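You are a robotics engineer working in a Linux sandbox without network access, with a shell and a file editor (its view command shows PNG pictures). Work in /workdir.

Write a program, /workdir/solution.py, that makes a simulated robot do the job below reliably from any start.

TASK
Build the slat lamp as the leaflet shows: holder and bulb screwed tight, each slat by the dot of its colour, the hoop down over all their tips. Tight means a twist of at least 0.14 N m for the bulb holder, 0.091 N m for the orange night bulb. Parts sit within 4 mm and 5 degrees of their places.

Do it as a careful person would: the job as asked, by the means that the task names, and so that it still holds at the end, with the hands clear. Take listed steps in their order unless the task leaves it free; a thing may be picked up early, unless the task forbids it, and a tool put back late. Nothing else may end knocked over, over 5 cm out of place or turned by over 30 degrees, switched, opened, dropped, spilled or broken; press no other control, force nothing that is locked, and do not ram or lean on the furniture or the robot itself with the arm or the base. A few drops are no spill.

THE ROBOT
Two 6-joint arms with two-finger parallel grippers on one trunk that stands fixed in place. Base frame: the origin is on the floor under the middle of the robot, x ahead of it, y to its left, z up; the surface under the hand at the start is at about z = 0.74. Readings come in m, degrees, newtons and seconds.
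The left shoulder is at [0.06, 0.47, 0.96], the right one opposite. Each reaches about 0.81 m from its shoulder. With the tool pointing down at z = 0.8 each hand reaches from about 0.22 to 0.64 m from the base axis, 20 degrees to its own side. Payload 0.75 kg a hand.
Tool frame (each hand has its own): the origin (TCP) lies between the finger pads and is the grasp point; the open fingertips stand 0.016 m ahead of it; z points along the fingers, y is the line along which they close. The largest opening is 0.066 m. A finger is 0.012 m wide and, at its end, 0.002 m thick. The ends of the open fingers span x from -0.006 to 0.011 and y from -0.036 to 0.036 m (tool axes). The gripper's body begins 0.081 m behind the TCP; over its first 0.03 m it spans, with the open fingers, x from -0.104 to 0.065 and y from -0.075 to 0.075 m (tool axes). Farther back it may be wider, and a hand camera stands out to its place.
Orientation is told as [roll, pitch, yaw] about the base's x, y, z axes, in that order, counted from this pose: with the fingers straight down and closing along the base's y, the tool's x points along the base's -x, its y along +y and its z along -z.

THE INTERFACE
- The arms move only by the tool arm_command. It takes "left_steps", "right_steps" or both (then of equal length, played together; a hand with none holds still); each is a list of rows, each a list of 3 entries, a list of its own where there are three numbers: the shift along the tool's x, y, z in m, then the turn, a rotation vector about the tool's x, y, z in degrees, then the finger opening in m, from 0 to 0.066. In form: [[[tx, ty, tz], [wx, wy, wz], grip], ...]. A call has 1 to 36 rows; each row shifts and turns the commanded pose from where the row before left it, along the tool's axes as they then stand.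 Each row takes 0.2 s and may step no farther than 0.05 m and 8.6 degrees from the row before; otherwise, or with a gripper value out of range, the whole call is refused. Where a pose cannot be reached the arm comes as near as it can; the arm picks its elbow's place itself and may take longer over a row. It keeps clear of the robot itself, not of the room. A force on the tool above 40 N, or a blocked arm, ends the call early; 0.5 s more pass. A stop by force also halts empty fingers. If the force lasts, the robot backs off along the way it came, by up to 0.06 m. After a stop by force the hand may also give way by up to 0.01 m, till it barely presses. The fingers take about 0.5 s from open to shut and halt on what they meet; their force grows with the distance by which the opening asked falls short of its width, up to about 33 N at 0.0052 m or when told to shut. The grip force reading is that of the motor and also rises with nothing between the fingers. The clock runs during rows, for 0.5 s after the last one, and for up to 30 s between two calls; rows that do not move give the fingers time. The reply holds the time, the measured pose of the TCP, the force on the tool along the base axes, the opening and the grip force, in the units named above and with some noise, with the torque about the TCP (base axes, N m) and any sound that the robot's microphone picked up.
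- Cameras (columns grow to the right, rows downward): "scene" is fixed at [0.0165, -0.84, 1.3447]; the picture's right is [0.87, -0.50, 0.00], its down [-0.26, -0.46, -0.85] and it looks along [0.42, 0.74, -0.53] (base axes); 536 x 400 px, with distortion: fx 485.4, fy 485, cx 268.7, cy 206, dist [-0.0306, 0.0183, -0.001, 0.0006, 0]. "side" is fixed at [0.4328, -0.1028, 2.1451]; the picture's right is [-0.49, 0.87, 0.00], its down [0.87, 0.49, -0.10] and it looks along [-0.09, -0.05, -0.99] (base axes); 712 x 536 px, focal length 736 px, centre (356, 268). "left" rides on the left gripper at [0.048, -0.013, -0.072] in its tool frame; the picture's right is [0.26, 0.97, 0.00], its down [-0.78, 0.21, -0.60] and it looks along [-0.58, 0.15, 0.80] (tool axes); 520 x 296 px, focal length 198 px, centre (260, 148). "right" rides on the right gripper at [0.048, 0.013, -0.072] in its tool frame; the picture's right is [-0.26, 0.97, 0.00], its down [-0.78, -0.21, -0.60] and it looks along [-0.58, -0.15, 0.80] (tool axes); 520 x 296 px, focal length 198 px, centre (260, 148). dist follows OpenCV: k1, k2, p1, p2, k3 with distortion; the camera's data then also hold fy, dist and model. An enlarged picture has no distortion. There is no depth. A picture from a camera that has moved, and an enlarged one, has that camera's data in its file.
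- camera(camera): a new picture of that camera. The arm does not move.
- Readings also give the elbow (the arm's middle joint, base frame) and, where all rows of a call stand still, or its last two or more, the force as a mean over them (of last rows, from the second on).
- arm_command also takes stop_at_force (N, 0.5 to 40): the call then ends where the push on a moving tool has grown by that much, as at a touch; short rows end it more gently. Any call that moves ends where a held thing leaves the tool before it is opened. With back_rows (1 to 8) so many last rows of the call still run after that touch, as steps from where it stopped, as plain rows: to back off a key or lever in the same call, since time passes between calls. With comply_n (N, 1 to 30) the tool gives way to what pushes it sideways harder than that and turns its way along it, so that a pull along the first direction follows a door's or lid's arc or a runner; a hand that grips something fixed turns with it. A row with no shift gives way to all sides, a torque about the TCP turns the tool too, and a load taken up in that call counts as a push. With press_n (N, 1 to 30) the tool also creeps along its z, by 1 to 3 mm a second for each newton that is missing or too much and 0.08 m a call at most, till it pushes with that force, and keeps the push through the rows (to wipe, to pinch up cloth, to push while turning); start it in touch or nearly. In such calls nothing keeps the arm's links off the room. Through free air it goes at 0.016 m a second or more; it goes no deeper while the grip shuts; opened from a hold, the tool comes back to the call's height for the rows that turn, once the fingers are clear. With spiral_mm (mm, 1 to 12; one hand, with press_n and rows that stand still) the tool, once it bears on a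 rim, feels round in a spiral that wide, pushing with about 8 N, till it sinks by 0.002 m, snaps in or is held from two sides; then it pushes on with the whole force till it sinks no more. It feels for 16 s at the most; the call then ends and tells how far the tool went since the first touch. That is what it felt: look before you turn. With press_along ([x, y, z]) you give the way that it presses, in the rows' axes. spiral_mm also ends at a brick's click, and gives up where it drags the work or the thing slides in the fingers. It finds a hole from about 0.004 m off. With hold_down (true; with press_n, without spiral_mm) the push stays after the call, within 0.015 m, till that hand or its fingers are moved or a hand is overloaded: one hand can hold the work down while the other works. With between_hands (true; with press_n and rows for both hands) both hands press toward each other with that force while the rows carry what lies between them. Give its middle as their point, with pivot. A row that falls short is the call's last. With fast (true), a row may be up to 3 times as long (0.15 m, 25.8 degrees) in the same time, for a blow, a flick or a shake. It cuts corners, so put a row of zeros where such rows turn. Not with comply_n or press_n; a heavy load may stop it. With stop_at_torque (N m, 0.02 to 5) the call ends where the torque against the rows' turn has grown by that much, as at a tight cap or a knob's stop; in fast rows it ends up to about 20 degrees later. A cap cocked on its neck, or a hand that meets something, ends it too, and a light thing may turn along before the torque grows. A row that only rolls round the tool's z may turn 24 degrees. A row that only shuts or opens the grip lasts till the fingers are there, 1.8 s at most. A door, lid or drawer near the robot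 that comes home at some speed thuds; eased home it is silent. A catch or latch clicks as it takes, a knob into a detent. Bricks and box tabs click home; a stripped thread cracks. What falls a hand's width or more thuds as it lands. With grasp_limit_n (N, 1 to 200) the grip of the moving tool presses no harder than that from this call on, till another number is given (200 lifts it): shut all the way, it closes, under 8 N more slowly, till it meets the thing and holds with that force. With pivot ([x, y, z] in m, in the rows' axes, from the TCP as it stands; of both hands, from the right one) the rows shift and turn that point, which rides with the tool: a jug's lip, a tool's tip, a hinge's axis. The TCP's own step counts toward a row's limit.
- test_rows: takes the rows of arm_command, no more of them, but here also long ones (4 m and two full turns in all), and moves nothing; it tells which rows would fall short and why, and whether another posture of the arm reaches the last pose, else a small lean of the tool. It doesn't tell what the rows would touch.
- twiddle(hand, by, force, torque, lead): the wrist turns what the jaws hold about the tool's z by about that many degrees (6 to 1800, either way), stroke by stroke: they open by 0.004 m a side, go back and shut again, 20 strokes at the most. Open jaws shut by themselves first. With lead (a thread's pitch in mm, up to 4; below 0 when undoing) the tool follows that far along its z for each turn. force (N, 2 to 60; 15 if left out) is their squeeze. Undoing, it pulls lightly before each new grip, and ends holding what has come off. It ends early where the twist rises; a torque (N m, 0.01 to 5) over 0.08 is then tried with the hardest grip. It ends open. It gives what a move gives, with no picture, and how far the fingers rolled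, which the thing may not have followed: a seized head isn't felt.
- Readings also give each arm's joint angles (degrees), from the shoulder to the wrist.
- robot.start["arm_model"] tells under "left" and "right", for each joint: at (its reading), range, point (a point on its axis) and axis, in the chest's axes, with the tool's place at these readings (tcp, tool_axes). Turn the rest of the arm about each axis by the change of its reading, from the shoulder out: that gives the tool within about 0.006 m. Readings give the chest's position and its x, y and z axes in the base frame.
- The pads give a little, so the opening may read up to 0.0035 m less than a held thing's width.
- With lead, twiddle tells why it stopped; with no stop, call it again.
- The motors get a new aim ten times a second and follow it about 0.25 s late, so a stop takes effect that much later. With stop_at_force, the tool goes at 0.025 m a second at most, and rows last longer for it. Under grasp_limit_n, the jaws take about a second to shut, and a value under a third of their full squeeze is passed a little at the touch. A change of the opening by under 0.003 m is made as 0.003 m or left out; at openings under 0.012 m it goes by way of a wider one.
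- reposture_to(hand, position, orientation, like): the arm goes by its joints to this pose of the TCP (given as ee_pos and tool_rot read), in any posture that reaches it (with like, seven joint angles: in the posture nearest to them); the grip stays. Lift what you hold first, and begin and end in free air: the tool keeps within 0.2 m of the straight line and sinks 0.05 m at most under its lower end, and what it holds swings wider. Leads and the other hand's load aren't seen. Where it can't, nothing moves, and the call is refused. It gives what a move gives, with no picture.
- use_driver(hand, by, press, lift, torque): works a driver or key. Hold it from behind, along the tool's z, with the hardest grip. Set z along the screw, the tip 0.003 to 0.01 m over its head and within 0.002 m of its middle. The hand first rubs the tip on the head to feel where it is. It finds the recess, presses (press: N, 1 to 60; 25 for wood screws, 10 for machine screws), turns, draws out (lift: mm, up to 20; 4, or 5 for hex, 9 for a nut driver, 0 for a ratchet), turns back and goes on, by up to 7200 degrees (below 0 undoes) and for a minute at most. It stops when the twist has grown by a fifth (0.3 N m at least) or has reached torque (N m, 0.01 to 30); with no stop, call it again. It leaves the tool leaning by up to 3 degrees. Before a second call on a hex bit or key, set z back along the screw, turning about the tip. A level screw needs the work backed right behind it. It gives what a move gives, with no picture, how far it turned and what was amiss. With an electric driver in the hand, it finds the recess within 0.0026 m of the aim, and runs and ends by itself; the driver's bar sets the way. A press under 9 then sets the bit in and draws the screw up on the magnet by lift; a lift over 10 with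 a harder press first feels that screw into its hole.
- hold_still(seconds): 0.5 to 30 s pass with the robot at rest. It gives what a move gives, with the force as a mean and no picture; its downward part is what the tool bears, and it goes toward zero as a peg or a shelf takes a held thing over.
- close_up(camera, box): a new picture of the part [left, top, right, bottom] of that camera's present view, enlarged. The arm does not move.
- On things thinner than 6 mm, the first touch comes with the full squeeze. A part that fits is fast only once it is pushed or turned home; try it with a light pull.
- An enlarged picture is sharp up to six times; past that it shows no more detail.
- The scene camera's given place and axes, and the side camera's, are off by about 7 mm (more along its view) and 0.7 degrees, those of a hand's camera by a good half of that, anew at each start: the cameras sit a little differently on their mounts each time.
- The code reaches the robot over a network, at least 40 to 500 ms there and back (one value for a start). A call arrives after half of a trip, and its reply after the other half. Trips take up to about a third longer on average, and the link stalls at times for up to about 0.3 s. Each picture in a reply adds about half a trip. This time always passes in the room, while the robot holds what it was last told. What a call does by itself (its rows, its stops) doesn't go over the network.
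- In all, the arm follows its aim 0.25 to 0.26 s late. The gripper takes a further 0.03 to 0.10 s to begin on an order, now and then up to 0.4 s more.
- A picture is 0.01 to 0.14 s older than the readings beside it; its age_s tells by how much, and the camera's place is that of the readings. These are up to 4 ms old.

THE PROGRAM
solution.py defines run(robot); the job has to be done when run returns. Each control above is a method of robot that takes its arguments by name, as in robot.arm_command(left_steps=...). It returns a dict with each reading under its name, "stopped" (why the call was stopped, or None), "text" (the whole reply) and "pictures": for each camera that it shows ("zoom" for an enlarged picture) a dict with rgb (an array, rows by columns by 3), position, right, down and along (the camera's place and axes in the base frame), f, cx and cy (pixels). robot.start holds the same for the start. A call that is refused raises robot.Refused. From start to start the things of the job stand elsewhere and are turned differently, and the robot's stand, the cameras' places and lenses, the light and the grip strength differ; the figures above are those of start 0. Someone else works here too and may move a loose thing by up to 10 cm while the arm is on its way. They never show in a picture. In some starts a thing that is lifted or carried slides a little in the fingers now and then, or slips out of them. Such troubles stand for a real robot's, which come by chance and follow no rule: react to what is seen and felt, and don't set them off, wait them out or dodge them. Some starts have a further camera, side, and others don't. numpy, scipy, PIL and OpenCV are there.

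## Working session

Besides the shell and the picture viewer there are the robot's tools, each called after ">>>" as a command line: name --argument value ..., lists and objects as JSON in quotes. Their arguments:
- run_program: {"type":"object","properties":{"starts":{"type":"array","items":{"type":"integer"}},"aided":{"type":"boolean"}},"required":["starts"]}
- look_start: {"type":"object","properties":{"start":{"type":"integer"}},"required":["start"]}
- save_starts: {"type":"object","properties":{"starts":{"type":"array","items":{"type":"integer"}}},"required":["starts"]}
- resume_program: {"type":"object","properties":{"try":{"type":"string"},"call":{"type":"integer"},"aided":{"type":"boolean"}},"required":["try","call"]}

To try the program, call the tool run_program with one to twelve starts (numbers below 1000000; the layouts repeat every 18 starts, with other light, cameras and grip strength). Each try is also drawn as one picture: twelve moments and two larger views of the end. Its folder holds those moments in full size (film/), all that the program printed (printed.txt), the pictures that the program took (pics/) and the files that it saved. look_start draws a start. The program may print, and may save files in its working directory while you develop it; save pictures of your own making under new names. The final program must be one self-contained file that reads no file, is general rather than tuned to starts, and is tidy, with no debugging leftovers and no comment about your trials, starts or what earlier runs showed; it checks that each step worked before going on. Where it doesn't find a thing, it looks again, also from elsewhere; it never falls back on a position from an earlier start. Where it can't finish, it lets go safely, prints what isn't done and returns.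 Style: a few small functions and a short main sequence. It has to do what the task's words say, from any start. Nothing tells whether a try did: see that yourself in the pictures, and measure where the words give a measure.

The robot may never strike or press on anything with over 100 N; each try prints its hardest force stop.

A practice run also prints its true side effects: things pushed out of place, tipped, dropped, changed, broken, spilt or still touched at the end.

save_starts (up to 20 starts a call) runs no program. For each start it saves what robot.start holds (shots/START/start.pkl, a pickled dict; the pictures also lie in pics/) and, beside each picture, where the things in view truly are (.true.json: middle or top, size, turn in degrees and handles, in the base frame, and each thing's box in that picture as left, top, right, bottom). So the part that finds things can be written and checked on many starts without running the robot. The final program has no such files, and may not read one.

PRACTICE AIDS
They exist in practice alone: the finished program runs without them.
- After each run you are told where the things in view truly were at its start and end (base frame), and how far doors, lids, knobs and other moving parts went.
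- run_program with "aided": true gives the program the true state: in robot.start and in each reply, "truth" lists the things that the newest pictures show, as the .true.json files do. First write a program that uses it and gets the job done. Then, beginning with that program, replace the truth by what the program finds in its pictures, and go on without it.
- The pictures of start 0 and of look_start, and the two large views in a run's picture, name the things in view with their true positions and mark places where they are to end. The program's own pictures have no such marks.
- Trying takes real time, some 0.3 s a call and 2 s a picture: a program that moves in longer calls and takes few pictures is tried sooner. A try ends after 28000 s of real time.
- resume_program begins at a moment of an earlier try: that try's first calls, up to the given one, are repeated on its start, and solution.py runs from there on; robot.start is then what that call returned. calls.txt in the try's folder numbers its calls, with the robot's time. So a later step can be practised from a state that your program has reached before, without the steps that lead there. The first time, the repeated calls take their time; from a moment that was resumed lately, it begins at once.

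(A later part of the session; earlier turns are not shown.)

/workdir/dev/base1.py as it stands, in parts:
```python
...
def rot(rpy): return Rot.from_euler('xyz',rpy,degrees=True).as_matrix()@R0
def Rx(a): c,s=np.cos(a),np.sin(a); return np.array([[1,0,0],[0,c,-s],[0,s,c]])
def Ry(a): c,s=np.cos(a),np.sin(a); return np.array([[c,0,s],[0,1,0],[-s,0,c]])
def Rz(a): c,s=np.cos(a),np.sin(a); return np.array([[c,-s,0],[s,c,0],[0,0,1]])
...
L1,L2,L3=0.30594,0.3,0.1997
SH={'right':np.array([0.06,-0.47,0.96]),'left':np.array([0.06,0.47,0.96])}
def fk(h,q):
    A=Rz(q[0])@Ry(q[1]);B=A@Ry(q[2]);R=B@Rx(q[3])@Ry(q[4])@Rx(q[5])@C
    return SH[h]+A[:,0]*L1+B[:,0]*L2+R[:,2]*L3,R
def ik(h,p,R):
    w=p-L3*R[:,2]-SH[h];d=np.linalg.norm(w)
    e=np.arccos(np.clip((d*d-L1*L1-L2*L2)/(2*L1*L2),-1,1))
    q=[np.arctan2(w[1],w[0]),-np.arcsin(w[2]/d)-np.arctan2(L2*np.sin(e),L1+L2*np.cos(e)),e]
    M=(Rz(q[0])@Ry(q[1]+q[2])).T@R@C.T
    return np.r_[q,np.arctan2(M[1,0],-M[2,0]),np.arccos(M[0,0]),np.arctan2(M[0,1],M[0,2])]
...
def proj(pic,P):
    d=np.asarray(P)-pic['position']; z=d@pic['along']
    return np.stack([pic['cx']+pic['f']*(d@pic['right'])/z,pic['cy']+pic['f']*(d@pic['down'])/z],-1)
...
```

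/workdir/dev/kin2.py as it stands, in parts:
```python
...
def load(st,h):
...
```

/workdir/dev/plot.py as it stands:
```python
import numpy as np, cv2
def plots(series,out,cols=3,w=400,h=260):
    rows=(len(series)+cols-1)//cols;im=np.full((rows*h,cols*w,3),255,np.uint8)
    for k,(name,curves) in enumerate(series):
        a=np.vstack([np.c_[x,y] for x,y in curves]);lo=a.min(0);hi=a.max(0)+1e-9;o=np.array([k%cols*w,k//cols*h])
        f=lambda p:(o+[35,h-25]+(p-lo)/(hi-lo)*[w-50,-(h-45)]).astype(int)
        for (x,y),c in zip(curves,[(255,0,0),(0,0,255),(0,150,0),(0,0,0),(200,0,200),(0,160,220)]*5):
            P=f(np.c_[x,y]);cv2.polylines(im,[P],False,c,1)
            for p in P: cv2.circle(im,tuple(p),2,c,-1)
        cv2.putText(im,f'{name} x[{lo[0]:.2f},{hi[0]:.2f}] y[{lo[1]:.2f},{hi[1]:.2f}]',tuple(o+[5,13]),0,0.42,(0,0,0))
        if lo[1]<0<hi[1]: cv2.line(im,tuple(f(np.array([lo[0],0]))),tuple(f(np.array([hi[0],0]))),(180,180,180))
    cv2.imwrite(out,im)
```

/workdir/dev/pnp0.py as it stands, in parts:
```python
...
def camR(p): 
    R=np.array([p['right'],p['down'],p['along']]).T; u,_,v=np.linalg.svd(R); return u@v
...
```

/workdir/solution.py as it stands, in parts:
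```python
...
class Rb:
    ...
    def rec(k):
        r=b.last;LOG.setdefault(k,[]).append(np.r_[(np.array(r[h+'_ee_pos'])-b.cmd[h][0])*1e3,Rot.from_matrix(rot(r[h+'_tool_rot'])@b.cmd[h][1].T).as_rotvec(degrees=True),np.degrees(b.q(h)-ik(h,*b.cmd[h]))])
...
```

>>> run_program --starts '[1]'

```text
start 1: the program ran to its end; ended at 99 s after 122 calls; force stops 0; side effects: none; picture: runs/006_start1/film.png
truly, at the start (base frame, m): shade slat middle [0.324, -0.295, 0.813], turned -90.0 degrees; shade slat middle [0.278, 0.015, 0.813], turned -90.0 degrees; shade slat middle [0.416, -0.295, 0.813], turned -90.0 degrees; shade slat middle [0.462, 0.015, 0.813], turned -90.0 degrees; shade slat middle [0.37, 0.015, 0.813], turned -90.0 degrees; shade slat middle [0.462, -0.295, 0.813], turned -90.0 degrees; shade slat middle [0.508, 0.015, 0.813], turned -90.0 degrees; shade slat middle [0.278, -0.295, 0.813], turned -90.0 degrees; shade slat middle [0.508, -0.295, 0.813], turned -90.0 degrees; shade slat middle [0.416, 0.015, 0.813], turned -90.0 degrees; shade slat middle [0.324, 0.015, 0.813], turned -90.0 degrees; shade slat middle [0.37, -0.295, 0.813], turned -90.0 degrees; grooved hoop middle [0.394, 0.231, 0.758], turned -36.0 degrees; bulb holder middle [0.307, -0.352, 0.766], turned 23.0 degrees; orange night bulb middle [0.447, -0.474, 0.763], turned -120.0 degrees; slotted lamp base middle [0.405, -0.14, 0.771], turned -90.0 degrees
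truly, at the end (base frame, m): shade slat middle [0.324, -0.295, 0.813], turned -90.0 degrees; shade slat middle [0.278, 0.015, 0.813], turned -90.0 degrees; shade slat middle [0.416, -0.295, 0.813], turned -90.0 degrees; shade slat middle [0.462, 0.015, 0.813], turned -90.0 degrees; shade slat middle [0.37, 0.015, 0.813], turned -90.0 degrees; shade slat middle [0.462, -0.295, 0.813], turned -90.0 degrees; shade slat middle [0.508, 0.015, 0.813], turned -90.0 degrees; shade slat middle [0.278, -0.295, 0.813], turned -90.0 degrees; shade slat middle [0.508, -0.295, 0.813], turned -90.0 degrees; shade slat middle [0.416, 0.015, 0.813], turned -90.0 degrees; shade slat middle [0.324, 0.015, 0.813], turned -90.0 degrees; shade slat middle [0.37, -0.295, 0.813], turned -90.0 degrees; grooved hoop middle [0.394, 0.231, 0.758], turned -36.0 degrees; bulb holder middle [0.307, -0.352, 0.766], turned 23.0 degrees; orange night bulb middle [0.447, -0.474, 0.763], turned -120.0 degrees; slotted lamp base middle [0.405, -0.14, 0.771], turned -90.0 degrees
```

```bash
cd /workdir; rm -f m.png; D=$(ls -d runs/* | tail -1); python3 - <<E
import sys;sys.path.insert(0,'dev')
from plot import *; import pickle
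L=pickle.load(open('$D/log.pkl','rb'));S=[]
for k,v in L.items():
    v=np.array(v);x=np.arange(len(v));v=v-v[0]
    for n,a in(('pos',0),('rot',3),('q012',6),('q345',9)): S.append((k+' '+n,[(x,v[:,a+j]) for j in range(3)]))
plots(S,'m.png',cols=4,w=380,h=230)
E
```

```text
(no output)
```

View /workdir/m.png

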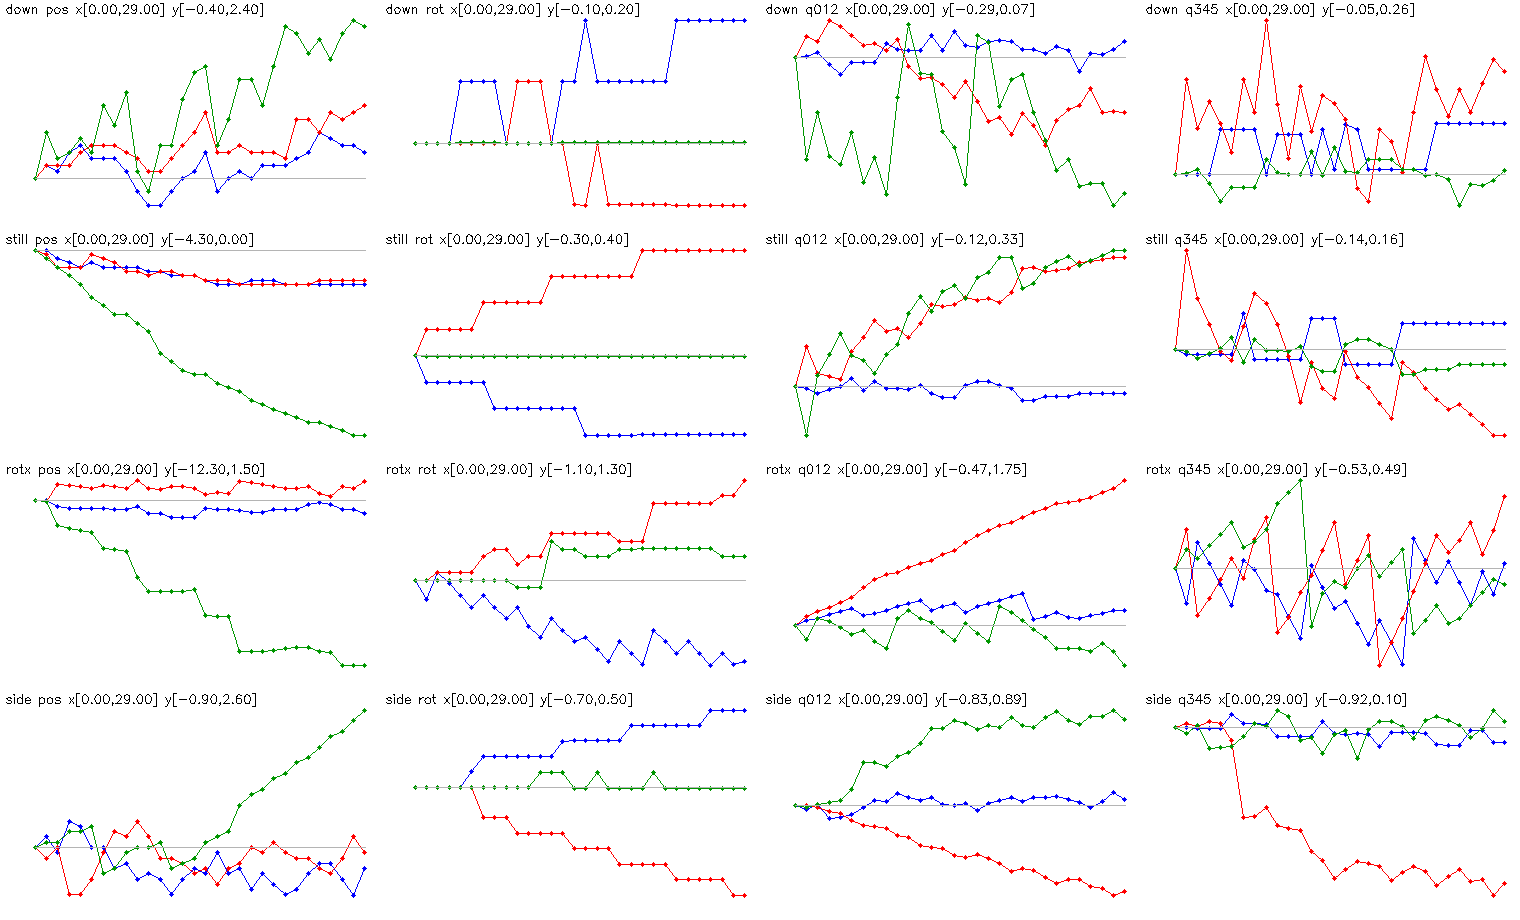

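```bash
cd /workdir; cat > dev/kin3.py <<'E'
from base1 import *
import kin2, pnp0
from scipy.optimize import least_squares
def chain(h,q):
    A0=Rz(q[0]);A=A0@Ry(q[1]);B=A@Ry(q[2]);B2=B@Rx(q[3]);B3=B2@Ry(q[4])
    e=SH[h]+A[:,0]*L1;w=e+B[:,0]*L2;R=B3@Rx(q[5])@C
    ax=np.array([[0,0,1],A[:,1],A[:,1],B[:,0],B2[:,1],B3[:,0]]);pt=np.array([SH[h],SH[h],e,w,w,w])
    t=np.zeros(6)
    for c,ms,n in (((SH[h]+e)/2,.8,2),((e+w)/2,.7,3),(w+R@[-0.01,0,0.08],.9,6)):
        t[:n]+=(np.cross(c-pt[:n],[0,0,-9.81*ms])*ax[:n]).sum(1)
    return t
out={}
for st in (0,7,13):
  d=pickle.load(open(f'runs/004_start{st}/log.pkl','rb')); F=pickle.load(open(f'dev/pnp{st}.pkl','rb'));s=d['start']
  for h in('right','left'):
    Rt=rot(s[h+'_tool_rot']);pc=s['pictures'][h];mR=Rt.T@pnp0.camR(pc);mp=Rt.T@(pc['position']-s[h+'_ee_pos'])
    V=[]
    for L,f in zip(d['log'],F):
        if L['h']!=h: continue
        z=L['zoom'];R=pnp0.camR(z)@mR.T;q=ik(h,z['position']-R@mp,R);V.append((q,chain(h,q),f,L))
    def cam(x,q,g):
        p,R=fk(h,q+x[:6]+x[14:20]*g);return R@Rot.from_rotvec(x[9:12]).as_matrix()@mR,p+R@(mp+x[6:9])
    for mode in('nosag','sag'):
        def res(x,full=False):
            D=d['base']+[0,0,x[13]]+(0.057+x[12])*np.c_[np.cos(pnp0.ANG),np.sin(pnp0.ANG),0*pnp0.ANG];o=[]
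            for q,g,f,L in V:
                R,c=cam(x,q,g*(mode=='sag'));ok=f['ok'];o.append((pnp0.proj(f['K'],R,c,D[ok])-f['U'][ok])/f['K'][0]*200)
            o=np.vstack(o)
            return o if full else np.r_[o.ravel(),x*3,x[9:12]*100]
        r=least_squares(res,np.zeros(20),loss='soft_l1',f_scale=0.5);x=r.x;e=res(x,True)
        print(st,h,mode,'res',np.std(e,0),'off',np.degrees(x[:6]),'mount',x[6:9]*1e3,np.degrees(x[9:12]),'rd,z',x[12:14]*1e3,'sag',np.degrees(x[15:20]))
    out[st,h]=[(cam(x,q,g),L) for q,g,f,L in V]
pickle.dump(out[0,'right'],open('dev/views0.pkl','wb'))
E
python3 dev/kin3.py
```

```text
0 right nosag res [0.17 0.17] off [ 0.15 -0.64  0.02 -0.68  0.58  2.94] mount [-2.5  -3.08  3.81] [ 0.21 -0.12  0.  ] rd,z [ 0.15 -5.91] sag [0. 0. 0. 0. 0.]
0 right sag res [0.13 0.12] off [ 0.16 -0.07  0.08 -0.69  0.55  2.95] mount [-2.67 -2.92  4.24] [ 0.25 -0.09  0.  ] rd,z [ 0.12 -8.66] sag [-0.03 -0.06  0.02  0.12  1.29]
0 left nosag res [0.19 0.15] off [-1.32  0.02  0.1   2.87 -1.77  3.46] mount [ 6.91 -2.92 -5.23] [-0.12  0.01  0.  ] rd,z [-0.02 -9.65] sag [0. 0. 0. 0. 0.]
0 left sag res [0.19 0.14] off [-1.32 -0.27 -0.01  2.87 -1.87  3.45] mount [ 6.86 -2.95 -4.08] [-0.12  0.    0.  ] rd,z [ -0.02 -10.18] sag [0.02 0.08 0.15 0.14 0.83]
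7 right nosag res [0.14 0.15] off [-0.87  0.11 -0.14  1.85  0.72 -1.17] mount [0.71 1.31 0.37] [-0.36 -0.11 -0.  ] rd,z [ -0.03 -10.73] sag [0. 0. 0. 0. 0.]
7 right sag res [0.14 0.15] off [-0.87 -0.06 -0.06  1.85  0.74 -1.17] mount [0.58 1.32 0.15] [-0.36 -0.07 -0.  ] rd,z [-0.02 -9.76] sag [ 0.01 -0.01 -0.04 -0.02  0.73]
7 left nosag res [0.11 0.11] off [-0.05 -0.29  0.09  0.33  0.14 -1.69] mount [ 0.28 -4.56 -3.07] [-0.33  0.09 -0.  ] rd,z [ 0.12 -8.98] sag [0. 0. 0. 0. 0.]
7 left sag res [0.11 0.1 ] off [-0.05 -0.07  0.15  0.33  0.1  -1.69] mount [ 0.3  -4.57 -2.21] [-0.33  0.06 -0.  ] rd,z [  0.08 -11.13] sag [-0.01 -0.03  0.16  0.23  0.08]
13 right nosag res [0.38 0.44] off [ 0.04  1.57 -0.32  1.14 -1.56  5.6 ] mount [-1.78  0.04 -3.36] [ 0.09 -0.03  0.  ] rd,z [ -0.63 -19.7 ] sag [0. 0. 0. 0. 0.]
13 right sag res [0.29 0.32] off [ 0.03 -0.28 -0.37  1.17 -1.48  5.54] mount [-0.86 -0.1  -3.57] [ 0.07 -0.2   0.  ] rd,z [ -0.4  -10.87] sag [ 0.06  0.17  0.14 -0.44 -2.23]
13 left nosag res [0.29 0.42] off [-0.14 -0.26 -0.08  2.58  2.17  0.58] mount [-5.14 -0.97  0.36] [0.05 0.28 0.  ] rd,z [ 0.57 -5.09] sag [0. 0. 0. 0. 0.]
13 left sag res [0.25 0.38] off [-0.13  1.03  1.19  2.59  2.46  0.58] mount [-4.7  -0.88 -0.79] [0.07 0.24 0.  ] rd,z [ 0.54 -8.35] sag [-0.06 -0.52 -0.12  0.06  5.81]
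```

```bash
cd /workdir; cat >> dev/kin3.py <<'E'
E
python3 - <<'E'
import re
s=open('/workdir/dev/kin3.py').read()
s=s[:s.index('out={}')]+'''
for st in (13,0):
  d=pickle.load(open(f'runs/004_start{st}/log.pkl','rb')); F=pickle.load(open(f'dev/pnp{st}.pkl','rb'));s=d['start']
  for h in('right','left'):
    Rt=rot(s[h+'_tool_rot']);pc=s['pictures'][h];mR=Rt.T@pnp0.camR(pc);mp=Rt.T@(pc['position']-s[h+'_ee_pos'])
    print({k:v for k,v in pc.items() if k in('f','cx','cy','dist','fy')})
    V=[];prev=None
    for L,f in zip(d['log'],F):
        if L['h']!=h: continue
        z=L['zoom'];R=pnp0.camR(z)@mR.T;q=ik(h,z['position']-R@mp,R);V.append((q,chain(h,q),f,np.sign(q-(q if prev is None else prev))));prev=q
    for mode in('','f','b','s','h','t','sb'):
        def res(x,full=False):
            D=d['base']+[0,0,-0.01]+(0.057)*np.c_[np.cos(pnp0.ANG),np.sin(pnp0.ANG),0*pnp0.ANG];o=[]
            for q,g,f,sg in V:
                qq=q+x[:6]+('s' in mode)*x[12:18]*g+('b' in mode)*x[18:24]*sg+('h' in mode)*(x[12:18]*np.sin(q)+x[18:24]*np.cos(q))
                p,R=fk(h,qq);c=p+R@(mp+x[6:9])+('t' in mode)*x[12:15];R=R@Rot.from_rotvec(x[9:12]).as_matrix()@mR
                ok=f['ok'];K=f['K']*[1+('f' in mode)*x[12],1,1];o.append((pnp0.proj(K,R,c,D[ok])-f['U'][ok])/f['K'][0]*200)
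            o=np.vstack(o)
            return o if full else np.r_[o.ravel(),x*3,x[9:12]*100]
        r=least_squares(res,np.zeros(24),loss='soft_l1',f_scale=0.5);x=r.x;e=res(x,True)
        print(st,h,mode,'res',np.std(e,0),np.median(abs(e),0)*1.48,'extra',np.degrees(x[12:]))
'''
open('/workdir/dev/kin4.py','w').write(s)
E
python3 dev/kin4.py
```

```text
{'f': 198.0, 'cx': 260.0, 'cy': 148.0}
13 right  res [0.55 0.52] [0.47 0.44] extra [0. 0. 0. 0. 0. 0. 0. 0. 0. 0. 0. 0.]
13 right f res [0.55 0.52] [0.46 0.44] extra [0.04 0.   0.   0.   0.   0.   0.   0.   0.   0.   0.   0.  ]
13 right b res [0.47 0.47] [0.45 0.42] extra [-0.    0.   -0.    0.    0.   -0.    0.   -0.01 -0.05 -0.03  0.02  0.03]
13 right s res [0.33 0.31] [0.34 0.27] extra [-0.    0.06  0.18  0.16 -0.58 -2.29  0.    0.    0.    0.    0.    0.  ]
13 right h res [0.2  0.21] [0.2  0.19] extra [-0.03 -0.   -0.3  -0.23  0.04  0.02 -0.57  0.4   0.04  0.24  0.12 -0.03]
13 right t res [0.11 0.1 ] [0.11 0.09] extra [-0.32 -0.04  0.01  0.    0.    0.    0.    0.    0.    0.    0.    0.  ]
13 right sb res [0.31 0.31] [0.32 0.29] extra [-0.    0.05  0.14  0.21 -0.55 -2.29  0.01 -0.   -0.03 -0.   -0.02 -0.02]
{'f': 198.0, 'cx': 260.0, 'cy': 148.0}
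13 left  res [0.39 0.4 ] [0.43 0.36] extra [0. 0. 0. 0. 0. 0. 0. 0. 0. 0. 0. 0.]
13 left f res [0.39 0.4 ] [0.4  0.36] extra [-0.29  0.    0.    0.    0.    0.    0.    0.    0.    0.    0.    0.  ]
13 left b res [0.37 0.38] [0.42 0.34] extra [ 0.   -0.   -0.   -0.   -0.   -0.    0.01 -0.01  0.01 -0.04 -0.01  0.07]
13 left s res [0.34 0.36] [0.32 0.3 ] extra [-0.   -0.07 -0.58 -0.2   0.27  5.35  0.    0.    0.    0.    0.    0.  ]
13 left h res [0.23 0.32] [0.25 0.29] extra [ 0.28 -1.43 -0.29  0.13  1.07 -0.01 -0.5   1.13 -0.68  0.08  0.08  0.06]
13 left t res [0.16 0.2 ] [0.16 0.22] extra [ 0.58 -0.01 -0.04  0.    0.    0.    0.    0.    0.    0.    0.    0.  ]
13 left sb res [0.33 0.35] [0.31 0.27] extra [ 0.   -0.07 -0.6  -0.52  0.01  5.19 -0.    0.01  0.   -0.03 -0.02  0.06]
{'f': 198.0, 'cx': 260.0, 'cy': 148.0}
0 right  res [0.23 0.22] [0.21 0.23] extra [0. 0. 0. 0. 0. 0. 0. 0. 0. 0. 0. 0.]
0 right f res [0.23 0.22] [0.21 0.23] extra [0.16 0.   0.   0.   0.   0.   0.   0.   0.   0.   0.   0.  ]
0 right b res [0.19 0.2 ] [0.2  0.21] extra [-0.    0.    0.   -0.   -0.   -0.   -0.01 -0.02  0.01  0.   -0.01 -0.03]
0 right s res [0.15 0.13] [0.14 0.13] extra [ 0.   -0.03 -0.05  0.11  0.22  1.02  0.    0.    0.    0.    0.    0.  ]
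0 right h res [0.12 0.1 ] [0.12 0.1 ] extra [ 0.01 -0.05  0.04 -0.05  0.05 -0.02  0.18 -0.2   0.01  0.02  0.05  0.01]
0 right t res [0.11 0.1 ] [0.11 0.11] extra [ 0.07  0.03 -0.12  0.    0.    0.    0.    0.    0.    0.    0.    0.  ]
0 right sb res [0.14 0.12] [0.14 0.13] extra [-0.   -0.03 -0.04  0.1   0.19  1.12 -0.   -0.    0.   -0.   -0.   -0.01]
{'f': 198.0, 'cx': 260.0, 'cy': 148.0}
0 left  res [0.19 0.15] [0.19 0.14] extra [0. 0. 0. 0. 0. 0. 0. 0. 0. 0. 0. 0.]
0 left f res [0.19 0.15] [0.18 0.14] extra [0.15 0.   0.   0.   0.   0.   0.   0.   0.   0.   0.   0.  ]
0 left b res [0.18 0.15] [0.19 0.15] extra [ 0.   -0.   -0.    0.    0.    0.    0.01 -0.    0.    0.02 -0.    0.04]
0 left s res [0.19 0.14] [0.18 0.11] extra [-0.    0.02  0.08  0.14  0.13  0.85  0.    0.    0.    0.    0.    0.  ]
0 left h res [0.18 0.13] [0.17 0.11] extra [-0.23 -0.02  0.    0.03  0.27  0.11  0.13  0.12 -0.08 -0.04  0.07 -0.01]
0 left t res [0.11 0.1 ] [0.11 0.1 ] extra [-0.26 -0.14 -0.05  0.    0.    0.    0.    0.    0.    0.    0.    0.  ]
0 left sb res [0.17 0.14] [0.18 0.13] extra [ 0.    0.02  0.08  0.17  0.06  0.53  0.01 -0.    0.    0.03 -0.    0.03]
```

```bash
mkdir -p /workdir/src; cd /workdir; cat > src/10_head.py <<'E'
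"""Builds the slat lamp: holder, bulb, twelve slats and the hoop, in the leaflet's order.

The arms' readings are some degrees off, so each arm first calibrates itself on the dots of the
lamp's base. After that every part is measured in the hand cameras before it is taken, while it is
held and once it is placed. Lengths are in metres, angles in radians, places in the base frame.
"""
import itertools

import cv2
import numpy as np
from scipy.optimize import least_squares
from scipy.sparse.csgraph import dijkstra
from scipy.spatial.transform import Rotation

MM, DEG = 0.001, np.pi / 180
X, Y, Z = np.eye(3)

# The kit.
TABLE_Z, MAT_Z, RACK_Z, DISC_Z = 0.740, 0.751, 0.771, 0.781
DOT_RING, DOT_RADIUS, SLOT_RING = 57 * MM, 4.3 * MM, 48 * MM
SLOT_ANGLES = np.arange(12) * 30 * DEG

# The arms.
UPPER_ARM, FOREARM, HAND, REACH = 0.30594, 0.3, 0.1997, 0.602
JOINT_LOW = np.array([-170, -178, 0, -170, 12, -171]) * DEG
JOINT_HIGH = np.array([170, -12, 160, 170, 122, 171]) * DEG
FRICTION = np.array([0.15, 1.05, 0.25, 0.1, 0.05, 0.05]) * DEG
WIDE = 0.066


class Trouble(Exception):
    """A step that did not work."""


# ---------------------------------------------------------------- geometry

def unit(v):
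    return v / np.linalg.norm(v, axis=-1, keepdims=True)


def turn(rotvec):
    return Rotation.from_rotvec(rotvec).as_matrix()


def rotvec(matrix):
    return Rotation.from_matrix(matrix).as_rotvec()


def about(axis, angle):
    """Rotation matrices about the x, y or z axis (0, 1, 2), for one angle or an array of them."""
    i, j = (axis + 1) % 3, (axis + 2) % 3
    m = np.zeros(np.shape(angle) + (3, 3))
    m[..., axis, axis] = 1
    m[..., i, i] = m[..., j, j] = np.cos(angle)
    m[..., j, i] = np.sin(angle)
    m[..., i, j] = -m[..., j, i]
    return m


def heading(angle):
    return np.stack([np.cos(angle), np.sin(angle), np.zeros_like(angle)], -1)


def pose(position=(0, 0, 0), axes=np.eye(3)):
    position = np.asarray(position, float)
    m = np.zeros(np.broadcast_shapes(position.shape[:-1], axes.shape[:-2]) + (4, 4))
    m[..., :3, :3], m[..., :3, 3], m[..., 3, 3] = axes, position, 1
    return m


def place(frame, points):
    """Points given in a frame, in the frame's parent."""
    return points @ frame[:3, :3].T + frame[:3, 3]


def shifted(frame, shift):
    return pose(shift) @ frame


def nudged(frame, change):
    """The frame after a shift and a turn (six numbers) along and about its own axes."""
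    return frame @ pose(change[:3], turn(change[3:6]))


def downward(yaw, lean=0.0, roll=0.0):
    """Axes of a tool that points down, turned by yaw, then tipped about its own y and x."""
    return about(2, yaw) @ np.diag([-1.0, 1, -1]) @ about(1, lean) @ about(0, roll)


inverse = np.linalg.inv
WRIST_TO_TOOL = np.array([[0, 0, 1.0], [0, 1, 0], [-1, 0, 0]])


def links(shoulder, q):
    """Elbow, wrist and tool frame at the joint angles q."""
    upper = about(2, q[..., 0]) @ about(1, q[..., 1])
    fore = upper @ about(1, q[..., 2])
    axes = fore @ about(0, q[..., 3]) @ about(1, q[..., 4]) @ about(0, q[..., 5]) @ WRIST_TO_TOOL
    elbow = shoulder + UPPER_ARM * upper[..., 0]
    wrist = elbow + FOREARM * fore[..., 0]
    return elbow, wrist, pose(wrist + HAND * axes[..., 2], axes)


def joint_angles(shoulder, tool):
    """Joint angles, elbow up, for a tool frame; the arm is straight where it is out of reach."""
    w = tool[..., :3, 3] - HAND * tool[..., :3, 2] - shoulder
    span = np.linalg.norm(w, axis=-1)
    bend = np.arccos(np.clip((span ** 2 - UPPER_ARM ** 2 - FOREARM ** 2) / (2 * UPPER_ARM * FOREARM), -1, 1))
    waist = np.arctan2(w[..., 1], w[..., 0])
    lift = -np.arcsin(w[..., 2] / span) - np.arctan2(FOREARM * np.sin(bend), UPPER_ARM + FOREARM * np.cos(bend))
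    m = np.swapaxes(about(2, waist) @ about(1, lift + bend), -1, -2) @ tool[..., :3, :3] @ WRIST_TO_TOOL.T
    return np.stack([waist, lift, bend, np.arctan2(m[..., 1, 0], -m[..., 2, 0]),
                     np.arccos(np.clip(m[..., 0, 0], -1, 1)), np.arctan2(m[..., 0, 1], m[..., 0, 2])], -1)


def camera_frame(picture):
    axes = np.array([picture["right"], picture["down"], picture["along"]]).T
    return pose(picture["position"], turn(rotvec(axes)))


class View:
    """A picture together with the true frame of its camera."""

    def __init__(self, picture, frame, joints=None):
        self.rgb = np.asarray(picture["rgb"])
        self.focal, self.centre = picture["f"], np.array([picture["cx"], picture["cy"]])
        self.frame, self.joints = frame, joints

    def pixels(self, points, frame=None):
        frame = self.frame if frame is None else frame
        local = (points - frame[:3, 3]) @ frame[:3, :3]
        return local[..., :2] / np.maximum(local[..., 2:], 1e-3) * self.focal + self.centre

    def shows(self, pixels, margin=1):
        return np.all((pixels > margin) & (pixels < np.array(self.rgb.shape[1::-1]) - margin), -1)

    def colours(self, pixels, image=None):
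        """Colours at a two-dimensional array of pixels."""
        image = self.rgb if image is None else image
        u = np.clip(pixels - 0.5, -9, 9999).astype(np.float32)
        return cv2.remap(image, u, None, cv2.INTER_LINEAR, borderMode=cv2.BORDER_REPLICATE).astype(np.float32)

    def from_above(self, middle, half, step):
        """The level square round a point as seen from straight above: columns along x, rows along y."""
        return self.colours(self.pixels(level_grid(middle, half, step)))


def level_grid(middle, half, step):
    count = int(round(half / step))
    line = np.arange(-count, count + 1) * step
    return middle + line[None, :, None] * X + line[:, None, None] * Y


E
cat > src/20_arm.py <<'E'
# ---------------------------------------------------------------- the arms

class Arm:
    """One arm with its hand camera. Its poses are true ones: the readings corrected by calibration."""

    # How large the errors may be: joint offsets, shift of the arm's stand, shift and turn of the camera.
    ERROR_SIZE = np.r_[np.array([1, 0.5, 0.5, 2.5, 2.5, 4]) * DEG, [8 * MM] * 3, [4 * MM] * 3, [0.4 * DEG] * 3]

    def __init__(self, robot, side):
        self.robot, self.side, self.reply = robot, side, robot.start
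        self.read_shoulder = np.add(robot.start["chest position"], robot.start["arm_model"][side]["point"][1])
        self.command = self.read_pose()
        self.read_mount = inverse(self.command) @ camera_frame(robot.start["pictures"][side])
        self.size = np.array(robot.start["pictures"][side]["rgb"].shape[1::-1])
        self.lens = View(robot.start["pictures"][side], None)
        self.errors, self.sightings = np.zeros(15), []
        self.goal, self.drive, self.trim = self.joints(), np.zeros(6), np.zeros(6)
        self.opening = WIDE

    def read(self, name):
        return np.array(self.reply[f"{self.side}_{name}"], float)

    def read_pose(self):
        axes = Rotation.from_euler("xyz", self.read("tool_rot"), degrees=True).as_matrix()
        return pose(self.read("ee_pos"), axes @ downward(0.0))

    def joints(self):
        return joint_angles(self.read_shoulder, self.read_pose())

    @property
    def shoulder(self):
        return self.read_shoulder + self.errors[6:9]

    @property
    def mount(self):
        return nudged(self.read_mount, self.errors[9:])

    def tool(self, q=None):
        return links(self.shoulder, (self.joints() if q is None else q) + self.errors[:6])[2]

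    def solve(self, tool):
        return joint_angles(self.shoulder, tool) - self.errors[:6]

    def reaches(self, tool, reach=REACH):
        q = self.solve(tool)
        span = np.linalg.norm(tool[..., :3, 3] - HAND * tool[..., :3, 2] - self.shoulder, axis=-1)
        return (span < reach) & np.all((q > JOINT_LOW) & (q < JOINT_HIGH), -1)

    def send(self, commands, **options):
        """Plays commanded tool frames, one a row. Tells whether all of them were played."""
        for first in range(0, len(commands), 36):
            rows = []
            for command in commands[first:first + 36]:
                step = inverse(self.command) @ command
                rows.append([step[:3, 3].tolist(), (rotvec(step[:3, :3]) / DEG).tolist(), float(self.opening)])
                self.command = command
            self.reply = self.robot.arm_command(**{f"{self.side}_steps": rows}, **options)
            if self.reply["stopped"]:
                self.resume()
                return False
        return True

    def resume(self):
        """Takes the present pose as the commanded one, after a call that moved the arm by itself."""
        self.command, self.goal = self.read_pose(), self.joints()
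        self.drive, self.trim = np.zeros(6), np.zeros(6)

    def follow(self, path, rest=1, **options):
        """Runs through joint angles, one set a row, leading each joint by what its friction holds back."""
        commands = []
        for q in list(path) + [path[-1]] * rest:
            change = q - self.goal
            self.drive = np.where(abs(change) > 0.02 * DEG, np.sign(change), self.drive)
            commands.append(links(self.read_shoulder, q + self.trim + FRICTION * self.drive)[2])
            self.goal = q
        return self.send(commands, **options)

    def swing(self, *corners):
        """Moves through sets of joint angles, easing in and out of each."""
        path, start = [], self.goal
        for end in corners:
            tools = self.tool(np.linspace(start, end, 9))
            steps = inverse(tools[:-1]) @ tools[1:]
            rows = 8 * max(np.linalg.norm(steps[:, :3, 3], axis=1).max() / 0.022,
                           np.linalg.norm(rotvec(steps[:, :3, :3]), axis=1).max() / (4.8 * DEG))
            ease = (1 - np.cos(np.linspace(0, np.pi, int(rows) + 4)[1:])) / 2
            path += list(start + ease[:, None] * (end - start))
            start = end
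        self.trim = np.zeros(6)
        return self.follow(path)

    def slide(self, target, step=6 * MM, **options):
        """Moves the tool in a straight line."""
        start = self.tool(self.goal)
        shift, spin = target[:3, 3] - start[:3, 3], rotvec(target[:3, :3] @ start[:3, :3].T)
        rows = int(max(np.linalg.norm(shift) / step, np.linalg.norm(spin) / (3 * DEG))) + 1
        part = np.linspace(0, 1, rows + 1)[1:, None]
        return self.follow(self.solve(pose(start[:3, 3] + part * shift, turn(part * spin) @ start[:3, :3])), **options)

    def grip(self, opening, **options):
        self.opening = opening
        self.send([self.command] * 3, **options)
        return float(self.read("width"))

    def look(self, points=None):
        """A new picture, enlarged round the given points if there are any."""
        if points is None:
            reply = self.robot.camera(camera=self.side)
        else:
            pixels = np.clip(self.lens.pixels(points, self.tool() @ self.mount), 0, self.size)
            low, high = pixels.min(0), pixels.max(0)
            size = self.size * np.clip(((high - low) / self.size).max(), 1 / 6, 1)
            corner = np.clip((low + high - size) / 2, 0, self.size - size)
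            reply = self.robot.close_up(camera=self.side, box=np.r_[corner, corner + size].round().astype(int).tolist())
        picture, = reply["pictures"].values()
        q = joint_angles(self.read_shoulder, camera_frame(picture) @ inverse(self.read_mount))
        return View(picture, self.tool(q) @ self.mount, q)

    def calibrate(self):
        """Fits the arm's errors to all that it has seen of known points."""
        def misfit(scaled):
            self.errors = scaled * self.ERROR_SIZE
            cameras = self.tool(np.array([view.joints for view, _, _ in self.sightings])) @ self.mount
            off = [(view.pixels(points, camera) - pixels).ravel() / view.focal * 1000
                   for camera, (view, points, pixels) in zip(cameras, self.sightings)]
            return np.concatenate(off + [scaled])

        for loss in ("linear", "soft_l1"):
            left = misfit(least_squares(misfit, self.errors / self.ERROR_SIZE, loss=loss).x)
        for view, _, _ in self.sightings:
            view.frame = self.tool(view.joints) @ self.mount
        return np.median(abs(left[:-15]))


E
cat > src/30_lamp.py <<'E'
# ---------------------------------------------------------------- seeing the lamp's base

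def dots_of(lamp):
    return place(lamp, DOT_RING * heading(SLOT_ANGLES))


def find_slot_ring(view, middle, half):
    """Where the ring of dark slots shows near a point: its score and the pixels of the dots round it."""
    top = view.from_above(middle, half + 0.06, MM).max(2)
    dark = cv2.morphologyEx(top, cv2.MORPH_BLACKHAT, np.ones((9, 9), np.uint8))
    grid = level_grid(np.zeros(3), 0.06, MM)
    best = (-1, None)
    for scale, yaw in itertools.product(np.linspace(0.85, 1.15, 7), np.arange(-12, 13, 4) * DEG):
        outward = heading(SLOT_ANGLES + yaw)
        slots = (abs(grid @ outward.T - scale * SLOT_RING) < 2 * MM) & (abs(grid @ np.cross(Z, outward).T) < 9 * MM)
        pattern = cv2.GaussianBlur(slots.any(2).astype(np.float32), (0, 0), 1.5)
        _, score, _, at = cv2.minMaxLoc(cv2.matchTemplate(dark, pattern, cv2.TM_CCOEFF_NORMED))
        if score > best[0]:
            centre = middle + np.array([at[0] * MM - half, at[1] * MM - half, 0])
            best = (score, view.pixels(centre + scale * DOT_RING * outward))
    return best


def find_dot(view, point, search):
    """The pixel of the round dot near a point of the disc, or None."""
    step = 0.25 * MM
    patch = view.from_above(point, search + 6 * MM, step)
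    radius = np.linalg.norm(level_grid(np.zeros(3), 6 * MM, step), axis=2)
    window = (radius < DOT_RADIUS + 1.4 * MM).astype(np.float32)
    disc = np.clip((DOT_RADIUS - radius) / (0.6 * MM) + 0.5, 0, 1)
    disc = ((disc - np.average(disc, weights=window)) * window).astype(np.float32)
    explained, variation = 0, 60 * window.sum()
    for channel in cv2.split(patch):
        explained += cv2.matchTemplate(channel, disc, cv2.TM_CCORR) ** 2 / (disc ** 2).sum()
        variation += (cv2.matchTemplate(channel ** 2, window, cv2.TM_CCORR)
                      - cv2.matchTemplate(channel, window, cv2.TM_CCORR) ** 2 / window.sum())
    match = explained / variation
    _, score, _, (i, j) = cv2.minMaxLoc(match)
    if score < 0.6 or not 0 < min(i, j) <= max(i, j) < len(match) - 1:
        return None
    peak = [k + (a - c) / (2 * (a - 2 * b + c)) for k, (a, b, c) in ((i, match[j, i - 1:i + 2]), (j, match[j - 1:j + 2, i]))]
    found = point + np.r_[np.array(peak) - (len(match) - 1) / 2, 0] * step
    return view.pixels(found) if view.shows(view.pixels(found + DOT_RADIUS * heading(SLOT_ANGLES))).all() else None


def find_dots(view, lamp, search):
    """The dots that show: their numbers and their pixels."""
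    found = {k: find_dot(view, dot, search) for k, dot in enumerate(dots_of(lamp))}
    numbers = [k for k in found if found[k] is not None]
    return numbers, np.array([found[k] for k in numbers]).reshape(-1, 2)


def fit_lamp(view, lamp, numbers, pixels, free=np.array([50, 50, 30, 150, 150, 200]) * MM):
    """The lamp's frame that puts its dots at these pixels; free tells how far it may move each way."""
    def misfit(scaled):
        off = view.pixels(dots_of(nudged(lamp, scaled * free))[numbers]) - pixels
        return np.r_[off.ravel() / view.focal * 1000, scaled]

    rough = least_squares(misfit, np.zeros(6)).x
    return nudged(lamp, least_squares(misfit, rough, loss="soft_l1").x * free)


def sight_lamp(view, lamp, half):
    """Dots of the empty base in a picture whose camera may be far off: their numbers and pixels, or None."""
    score, pixels = find_slot_ring(view, lamp[:3, 3], half)
    if score < 0.3:
        return None
    numbers, camera = list(range(12)), view.frame
    for search in (6 * MM, 4 * MM, 2 * MM):
        view.frame = lamp @ inverse(fit_lamp(view, lamp, numbers, pixels)) @ view.frame
        numbers, pixels = find_dots(view, lamp, search)
        if len(numbers) < 6:
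            break
    view.frame = camera
    return (numbers, pixels) if len(numbers) >= 6 else None


E
cat > dev/rec.py <<'E'
import pickle as _pk, time as _tm, traceback as _tb
np.set_printoptions(precision=2,suppress=True,linewidth=190)
class Rec:
    def __init__(s,r): s._r=r; s.start=r.start; s.Refused=r.Refused; s.log=[]
    def __getattr__(s,n):
        f=getattr(s._r,n)
        def g(**k):
            try: o=f(**k)
            except s.Refused as e: s.log.append((n,k,str(e))); raise
            d=dict(o)
            if d.get('pictures'):
                d['pictures']={c:{**p,'rgb':cv2.imencode('.png',np.ascontiguousarray(p['rgb']))[1]} for c,p in o['pictures'].items()}
            s.log.append((n,k,d))
            if o.get('stopped'): print('   [stopped at call',len(s.log),n,o['stopped'],']')
            return o
        return g
_run=run
def run(robot):
    r=Rec(robot); globals()['REC']=r
    try: _run(r)
    finally: _pk.dump((r.start,r.log),open('log.pkl','wb'))
E
cat > dev/t_survey.py <<'E'
def lamp_points(lamp,r=0.07): return place(lamp,r*heading(SLOT_ANGLES))
def aim(arm,target,axes,dist,ang=22*DEG):
    d=axes@np.array([-np.sin(ang),0,np.cos(ang)])
    return pose(target-d*dist-axes@arm.mount[:3,3],axes)
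def run(robot):
    R,L=Arm(robot,'right'),Arm(robot,'left')
    T={t['name']:t for t in robot.start['truth']}
    for a in(R,L): a.slide(shifted(a.tool(),[0,0,1.05-a.tool()[2,3]]),step=0.02)
    L.swing(L.solve(pose([0.3,0.5,1.05],downward(0.))))
    lamp=pose([*T['slotted lamp base']['centre'][:2],DISC_Z]);o=lamp[:3,3]
    out=[]
    for yaw,lean,roll,dist in[(50,0,0,.3),(0,-20,0,.27),(-70,0,15,.26),(-40,-20,-20,.28),(30,20,20,.3),(90,-20,10,.26),(150,0,-15,.26),(190,-15,10,.26),(90,25,-10,.3),(40,-25,0,.24)]:
        t=aim(R,o,downward(yaw*DEG,lean*DEG,roll*DEG),dist)
        if not R.reaches(t) or t[2,3]<0.93: print('skip',yaw,t[:3,3]);continue
        R.swing(R.solve(t))
        v=R.look(lamp_points(lamp,0.11 if len(R.sightings)<2 else 0.075));s=sight_lamp(v,lamp,0.06)
        if s is None: print('none');continue
        pre=np.abs(v.pixels(dots_of(lamp)[s[0]])-s[1]).mean()/v.focal*dist*1e3
        R.sightings.append((v,dots_of(lamp)[s[0]],s[1]));e=R.calibrate()
        print(yaw,len(s[0]),'pre',round(pre,2),'res',round(e,2),R.errors[:6]/DEG,R.errors[6:12]/MM,'track',(R.joints()-R.goal)/DEG)
        out.append(('cal',R.look()))
    def shot(name,target,yaw,lean,dist,r,roll=0):
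        t=aim(R,np.array(target),downward(yaw*DEG,lean*DEG,roll*DEG),dist,30*DEG)
        if not R.reaches(t): print('unreach',name);return
        up=shifted(t,[0,0,max(0,0.96-t[2,3])]);R.swing(R.solve(up));R.slide(t,step=0.015)
        out.append((name,R.look(target+r*np.r_[np.eye(3),-np.eye(3)])));R.slide(up,step=0.015)
    for y in(0,90,-60): shot('nipple',o+[0,0,0.0],y,10,0.27,0.02)
    shot('slot',o+[-.048,0,0],0,-20,0.24,0.02);shot('slot',o+[0,-.048,0],90,-20,0.24,0.02)
    shot('rack',o+[-.127,-.155,-0.01],0,-20,0.27,0.03);shot('rack',o+[-.127,-.155,-0.01],90,10,0.25,0.03);shot('top',o+[-.127,-.155,0.08],0,10,0.16,0.03)
    h=np.array(T['bulb holder']['centre']);b=np.array(T['orange night bulb']['centre'])
    hy=T['bulb holder']['yaw']
    for y,l in((hy,25),(hy+180,25),(hy+90,-25)): shot('holder',h,y,l,0.16,0.03)
    by=T['orange night bulb']['yaw']
    for y,l in((by+90,-25),(by-90,-25),(by,10)): shot('bulb',b,y,l,0.15,0.04)
    R.swing(R.solve(pose([0.3,-0.3,1.08],downward(0.,10*DEG))));out.append(('leaflet',R.look()))
    R.swing(R.solve(pose([0.35,-0.45,1.05],downward(70*DEG,10*DEG))));out.append(('leaflet',R.look()))
    # gripper from the scene camera
    sc=View(robot.start['pictures']['scene'],camera_frame(robot.start['pictures']['scene']))
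    p=np.array([0.33,-0.3,1.0]);d=p+[0,0,0.08]-sc.frame[:3,3];az=np.arctan2(d[1],d[0]);el=np.arctan2(-d[2],np.hypot(*d[:2]))
    print('az,el',az/DEG,el/DEG)
    for g,k in((WIDE,0),(0.003,0),(WIDE,1)):
        ax=about(2,az)@about(1,el)@downward(k*90*DEG)
        t=pose(p,ax);R.opening=g;R.swing(R.solve(t))
        u=sc.pixels(p-0.1*ax[:,2]);pic=robot.close_up(camera='scene',box=[int(max(0,u[0]-130)),int(max(0,u[1]-97)),int(max(0,u[0]-130)+260),int(max(0,u[1]-97)+194)])['pictures']['zoom']
        v=View(pic,camera_frame(pic));v.tool=R.tool();out.append(('grip',v))
    _pk.dump([(n,v.__dict__) for n,v in out],open('views.pkl','wb'))
E
cat > mk.sh <<'E'
#!/bin/sh
# usage: mk.sh [test file]  -> development build; mk.sh final -> plain build
cd /workdir
if [ "$1" = final ]; then cat src/*.py > solution.py; else cat src/*.py $1 dev/rec.py > solution.py; fi
cat src/*.py > dev/lib.py
python3 -m py_compile solution.py
E
chmod +x mk.sh; ./mk.sh dev/t_survey.py
```

```text
(no output)
```

>>> run_program --starts '[14]' --aided true

```text
start 14: the program ran to its end; ended at 205 s after 80 calls; force stops 0; side effects: none; picture: runs/007_start14/film.png
truly, at the start (base frame, m): shade slat middle [0.324, -0.295, 0.813], turned -90.0 degrees; shade slat middle [0.278, 0.015, 0.813], turned -90.0 degrees; shade slat middle [0.416, -0.295, 0.813], turned -90.0 degrees; shade slat middle [0.462, 0.015, 0.813], turned -90.0 degrees; shade slat middle [0.37, 0.015, 0.813], turned -90.0 degrees; shade slat middle [0.462, -0.295, 0.813], turned -90.0 degrees; shade slat middle [0.508, 0.015, 0.813], turned -90.0 degrees; shade slat middle [0.278, -0.295, 0.813], turned -90.0 degrees; shade slat middle [0.508, -0.295, 0.813], turned -90.0 degrees; shade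 slat middle [0.416, 0.015, 0.813], turned -90.0 degrees; shade slat middle [0.324, 0.015, 0.813], turned -90.0 degrees; shade slat middle [0.37, -0.295, 0.813], turned -90.0 degrees; grooved hoop middle [0.417, 0.196, 0.758], turned -13.0 degrees; bulb holder middle [0.403, -0.443, 0.766], turned -17.0 degrees; orange night bulb middle [0.492, -0.503, 0.763], turned -174.0 degrees; slotted lamp base middle [0.405, -0.14, 0.771], turned -90.0 degrees
truly, at the end (base frame, m): shade slat middle [0.324, -0.295, 0.813], turned -90.0 degrees; shade slat middle [0.278, 0.015, 0.813], turned -90.0 degrees; shade slat middle [0.416, -0.295, 0.813], turned -90.0 degrees; shade slat middle [0.462, 0.015, 0.813], turned -90.0 degrees; shade slat middle [0.37, 0.015, 0.813], turned -90.0 degrees; shade slat middle [0.462, -0.295, 0.813], turned -90.0 degrees; shade slat middle [0.508, 0.015, 0.813], turned -90.0 degrees; shade slat middle [0.278, -0.295, 0.813], turned -90.0 degrees; shade slat middle [0.508, -0.295, 0.813], turned -90.0 degrees; shade slat middle [0.416, 0.015, 0.813], turned -90.0 degrees; shade slat middle [0.324, 0.015, 0.813], turned -90.0 degrees; shade slat middle [0.37, -0.295, 0.813], turned -90.0 degrees; grooved hoop middle [0.417, 0.196, 0.758], turned -13.0 degrees; bulb holder middle [0.403, -0.443, 0.766], turned -17.0 degrees; orange night bulb middle [0.492, -0.503, 0.763], turned -174.0 degrees; slotted lamp base middle [0.405, -0.14, 0.771], turned -90.0 degrees
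50 10 pre 7.39 res 0.07 [-0.65  0.03  0.01  3.17  0.93  0.26] [ 5.1  -2.56  0.92 -1.13  0.63  0.09] track [ 0.07  0.61 -0.31 -0.11  0.4   0.38]
skip 0 [ 0.29 -0.15  0.93]
-70 9 pre 4.99 res 0.1 [-0.93 -0.09  0.02  3.09  1.49  0.04] [ 4.46 -2.64  0.39  1.18  2.74  1.75] track [ 0.01  1.4  -1.43 -0.2   0.67 -0.39]
skip -40 [ 0.27 -0.12  0.92]
skip 30 [ 0.38 -0.09  0.99]
skip 90 [ 0.39 -0.25  0.92]
skip 150 [ 0.48 -0.12  0.94]
skip 190 [ 0.5  -0.14  0.93]
skip 90 [ 0.45 -0.12  0.99]
skip 40 [ 0.33 -0.22  0.9 ]
az,el 123.91626366434794 48.36466317805225
```

```bash
cd /workdir; python3 - <<'E'
s=open('dev/t_survey.py').read()
a=s.index('    for yaw,lean,roll,dist in[');b=s.index('        R.swing(R.solve(t))\n        v=R.look')
s=s[:a]+'''    C=np.array([aim(R,o,downward(y*DEG,l*DEG,r*DEG),d) for y in range(-180,180,20) for l in(-30,-15,0,15,30) for r in(-25,0,25) for d in(.25,.3,.35)])
    C=C[R.reaches(C,0.59)&(C[:,2,3]>0.94)&(C[:,0,3]<o[0]+0.03)];Q=R.solve(C);print(len(C))
    ch=[np.argmin(np.linalg.norm(Q-R.goal,axis=1))]
    while len(ch)<10: ch.append(np.argmax(np.linalg.norm((Q[:,None]-Q[ch])*[2,1,1,2,2,1],axis=2).min(1)))
    for k in [ch[0]]+sorted(ch[1:],key=lambda k:Q[k,5]):
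        t=C[k];yaw=Q[k]/DEG;dist=.3
'''+s[b:]
open('dev/t_survey.py','w').write(s)
E
./mk.sh dev/t_survey.py
```

```text
(no output)
```

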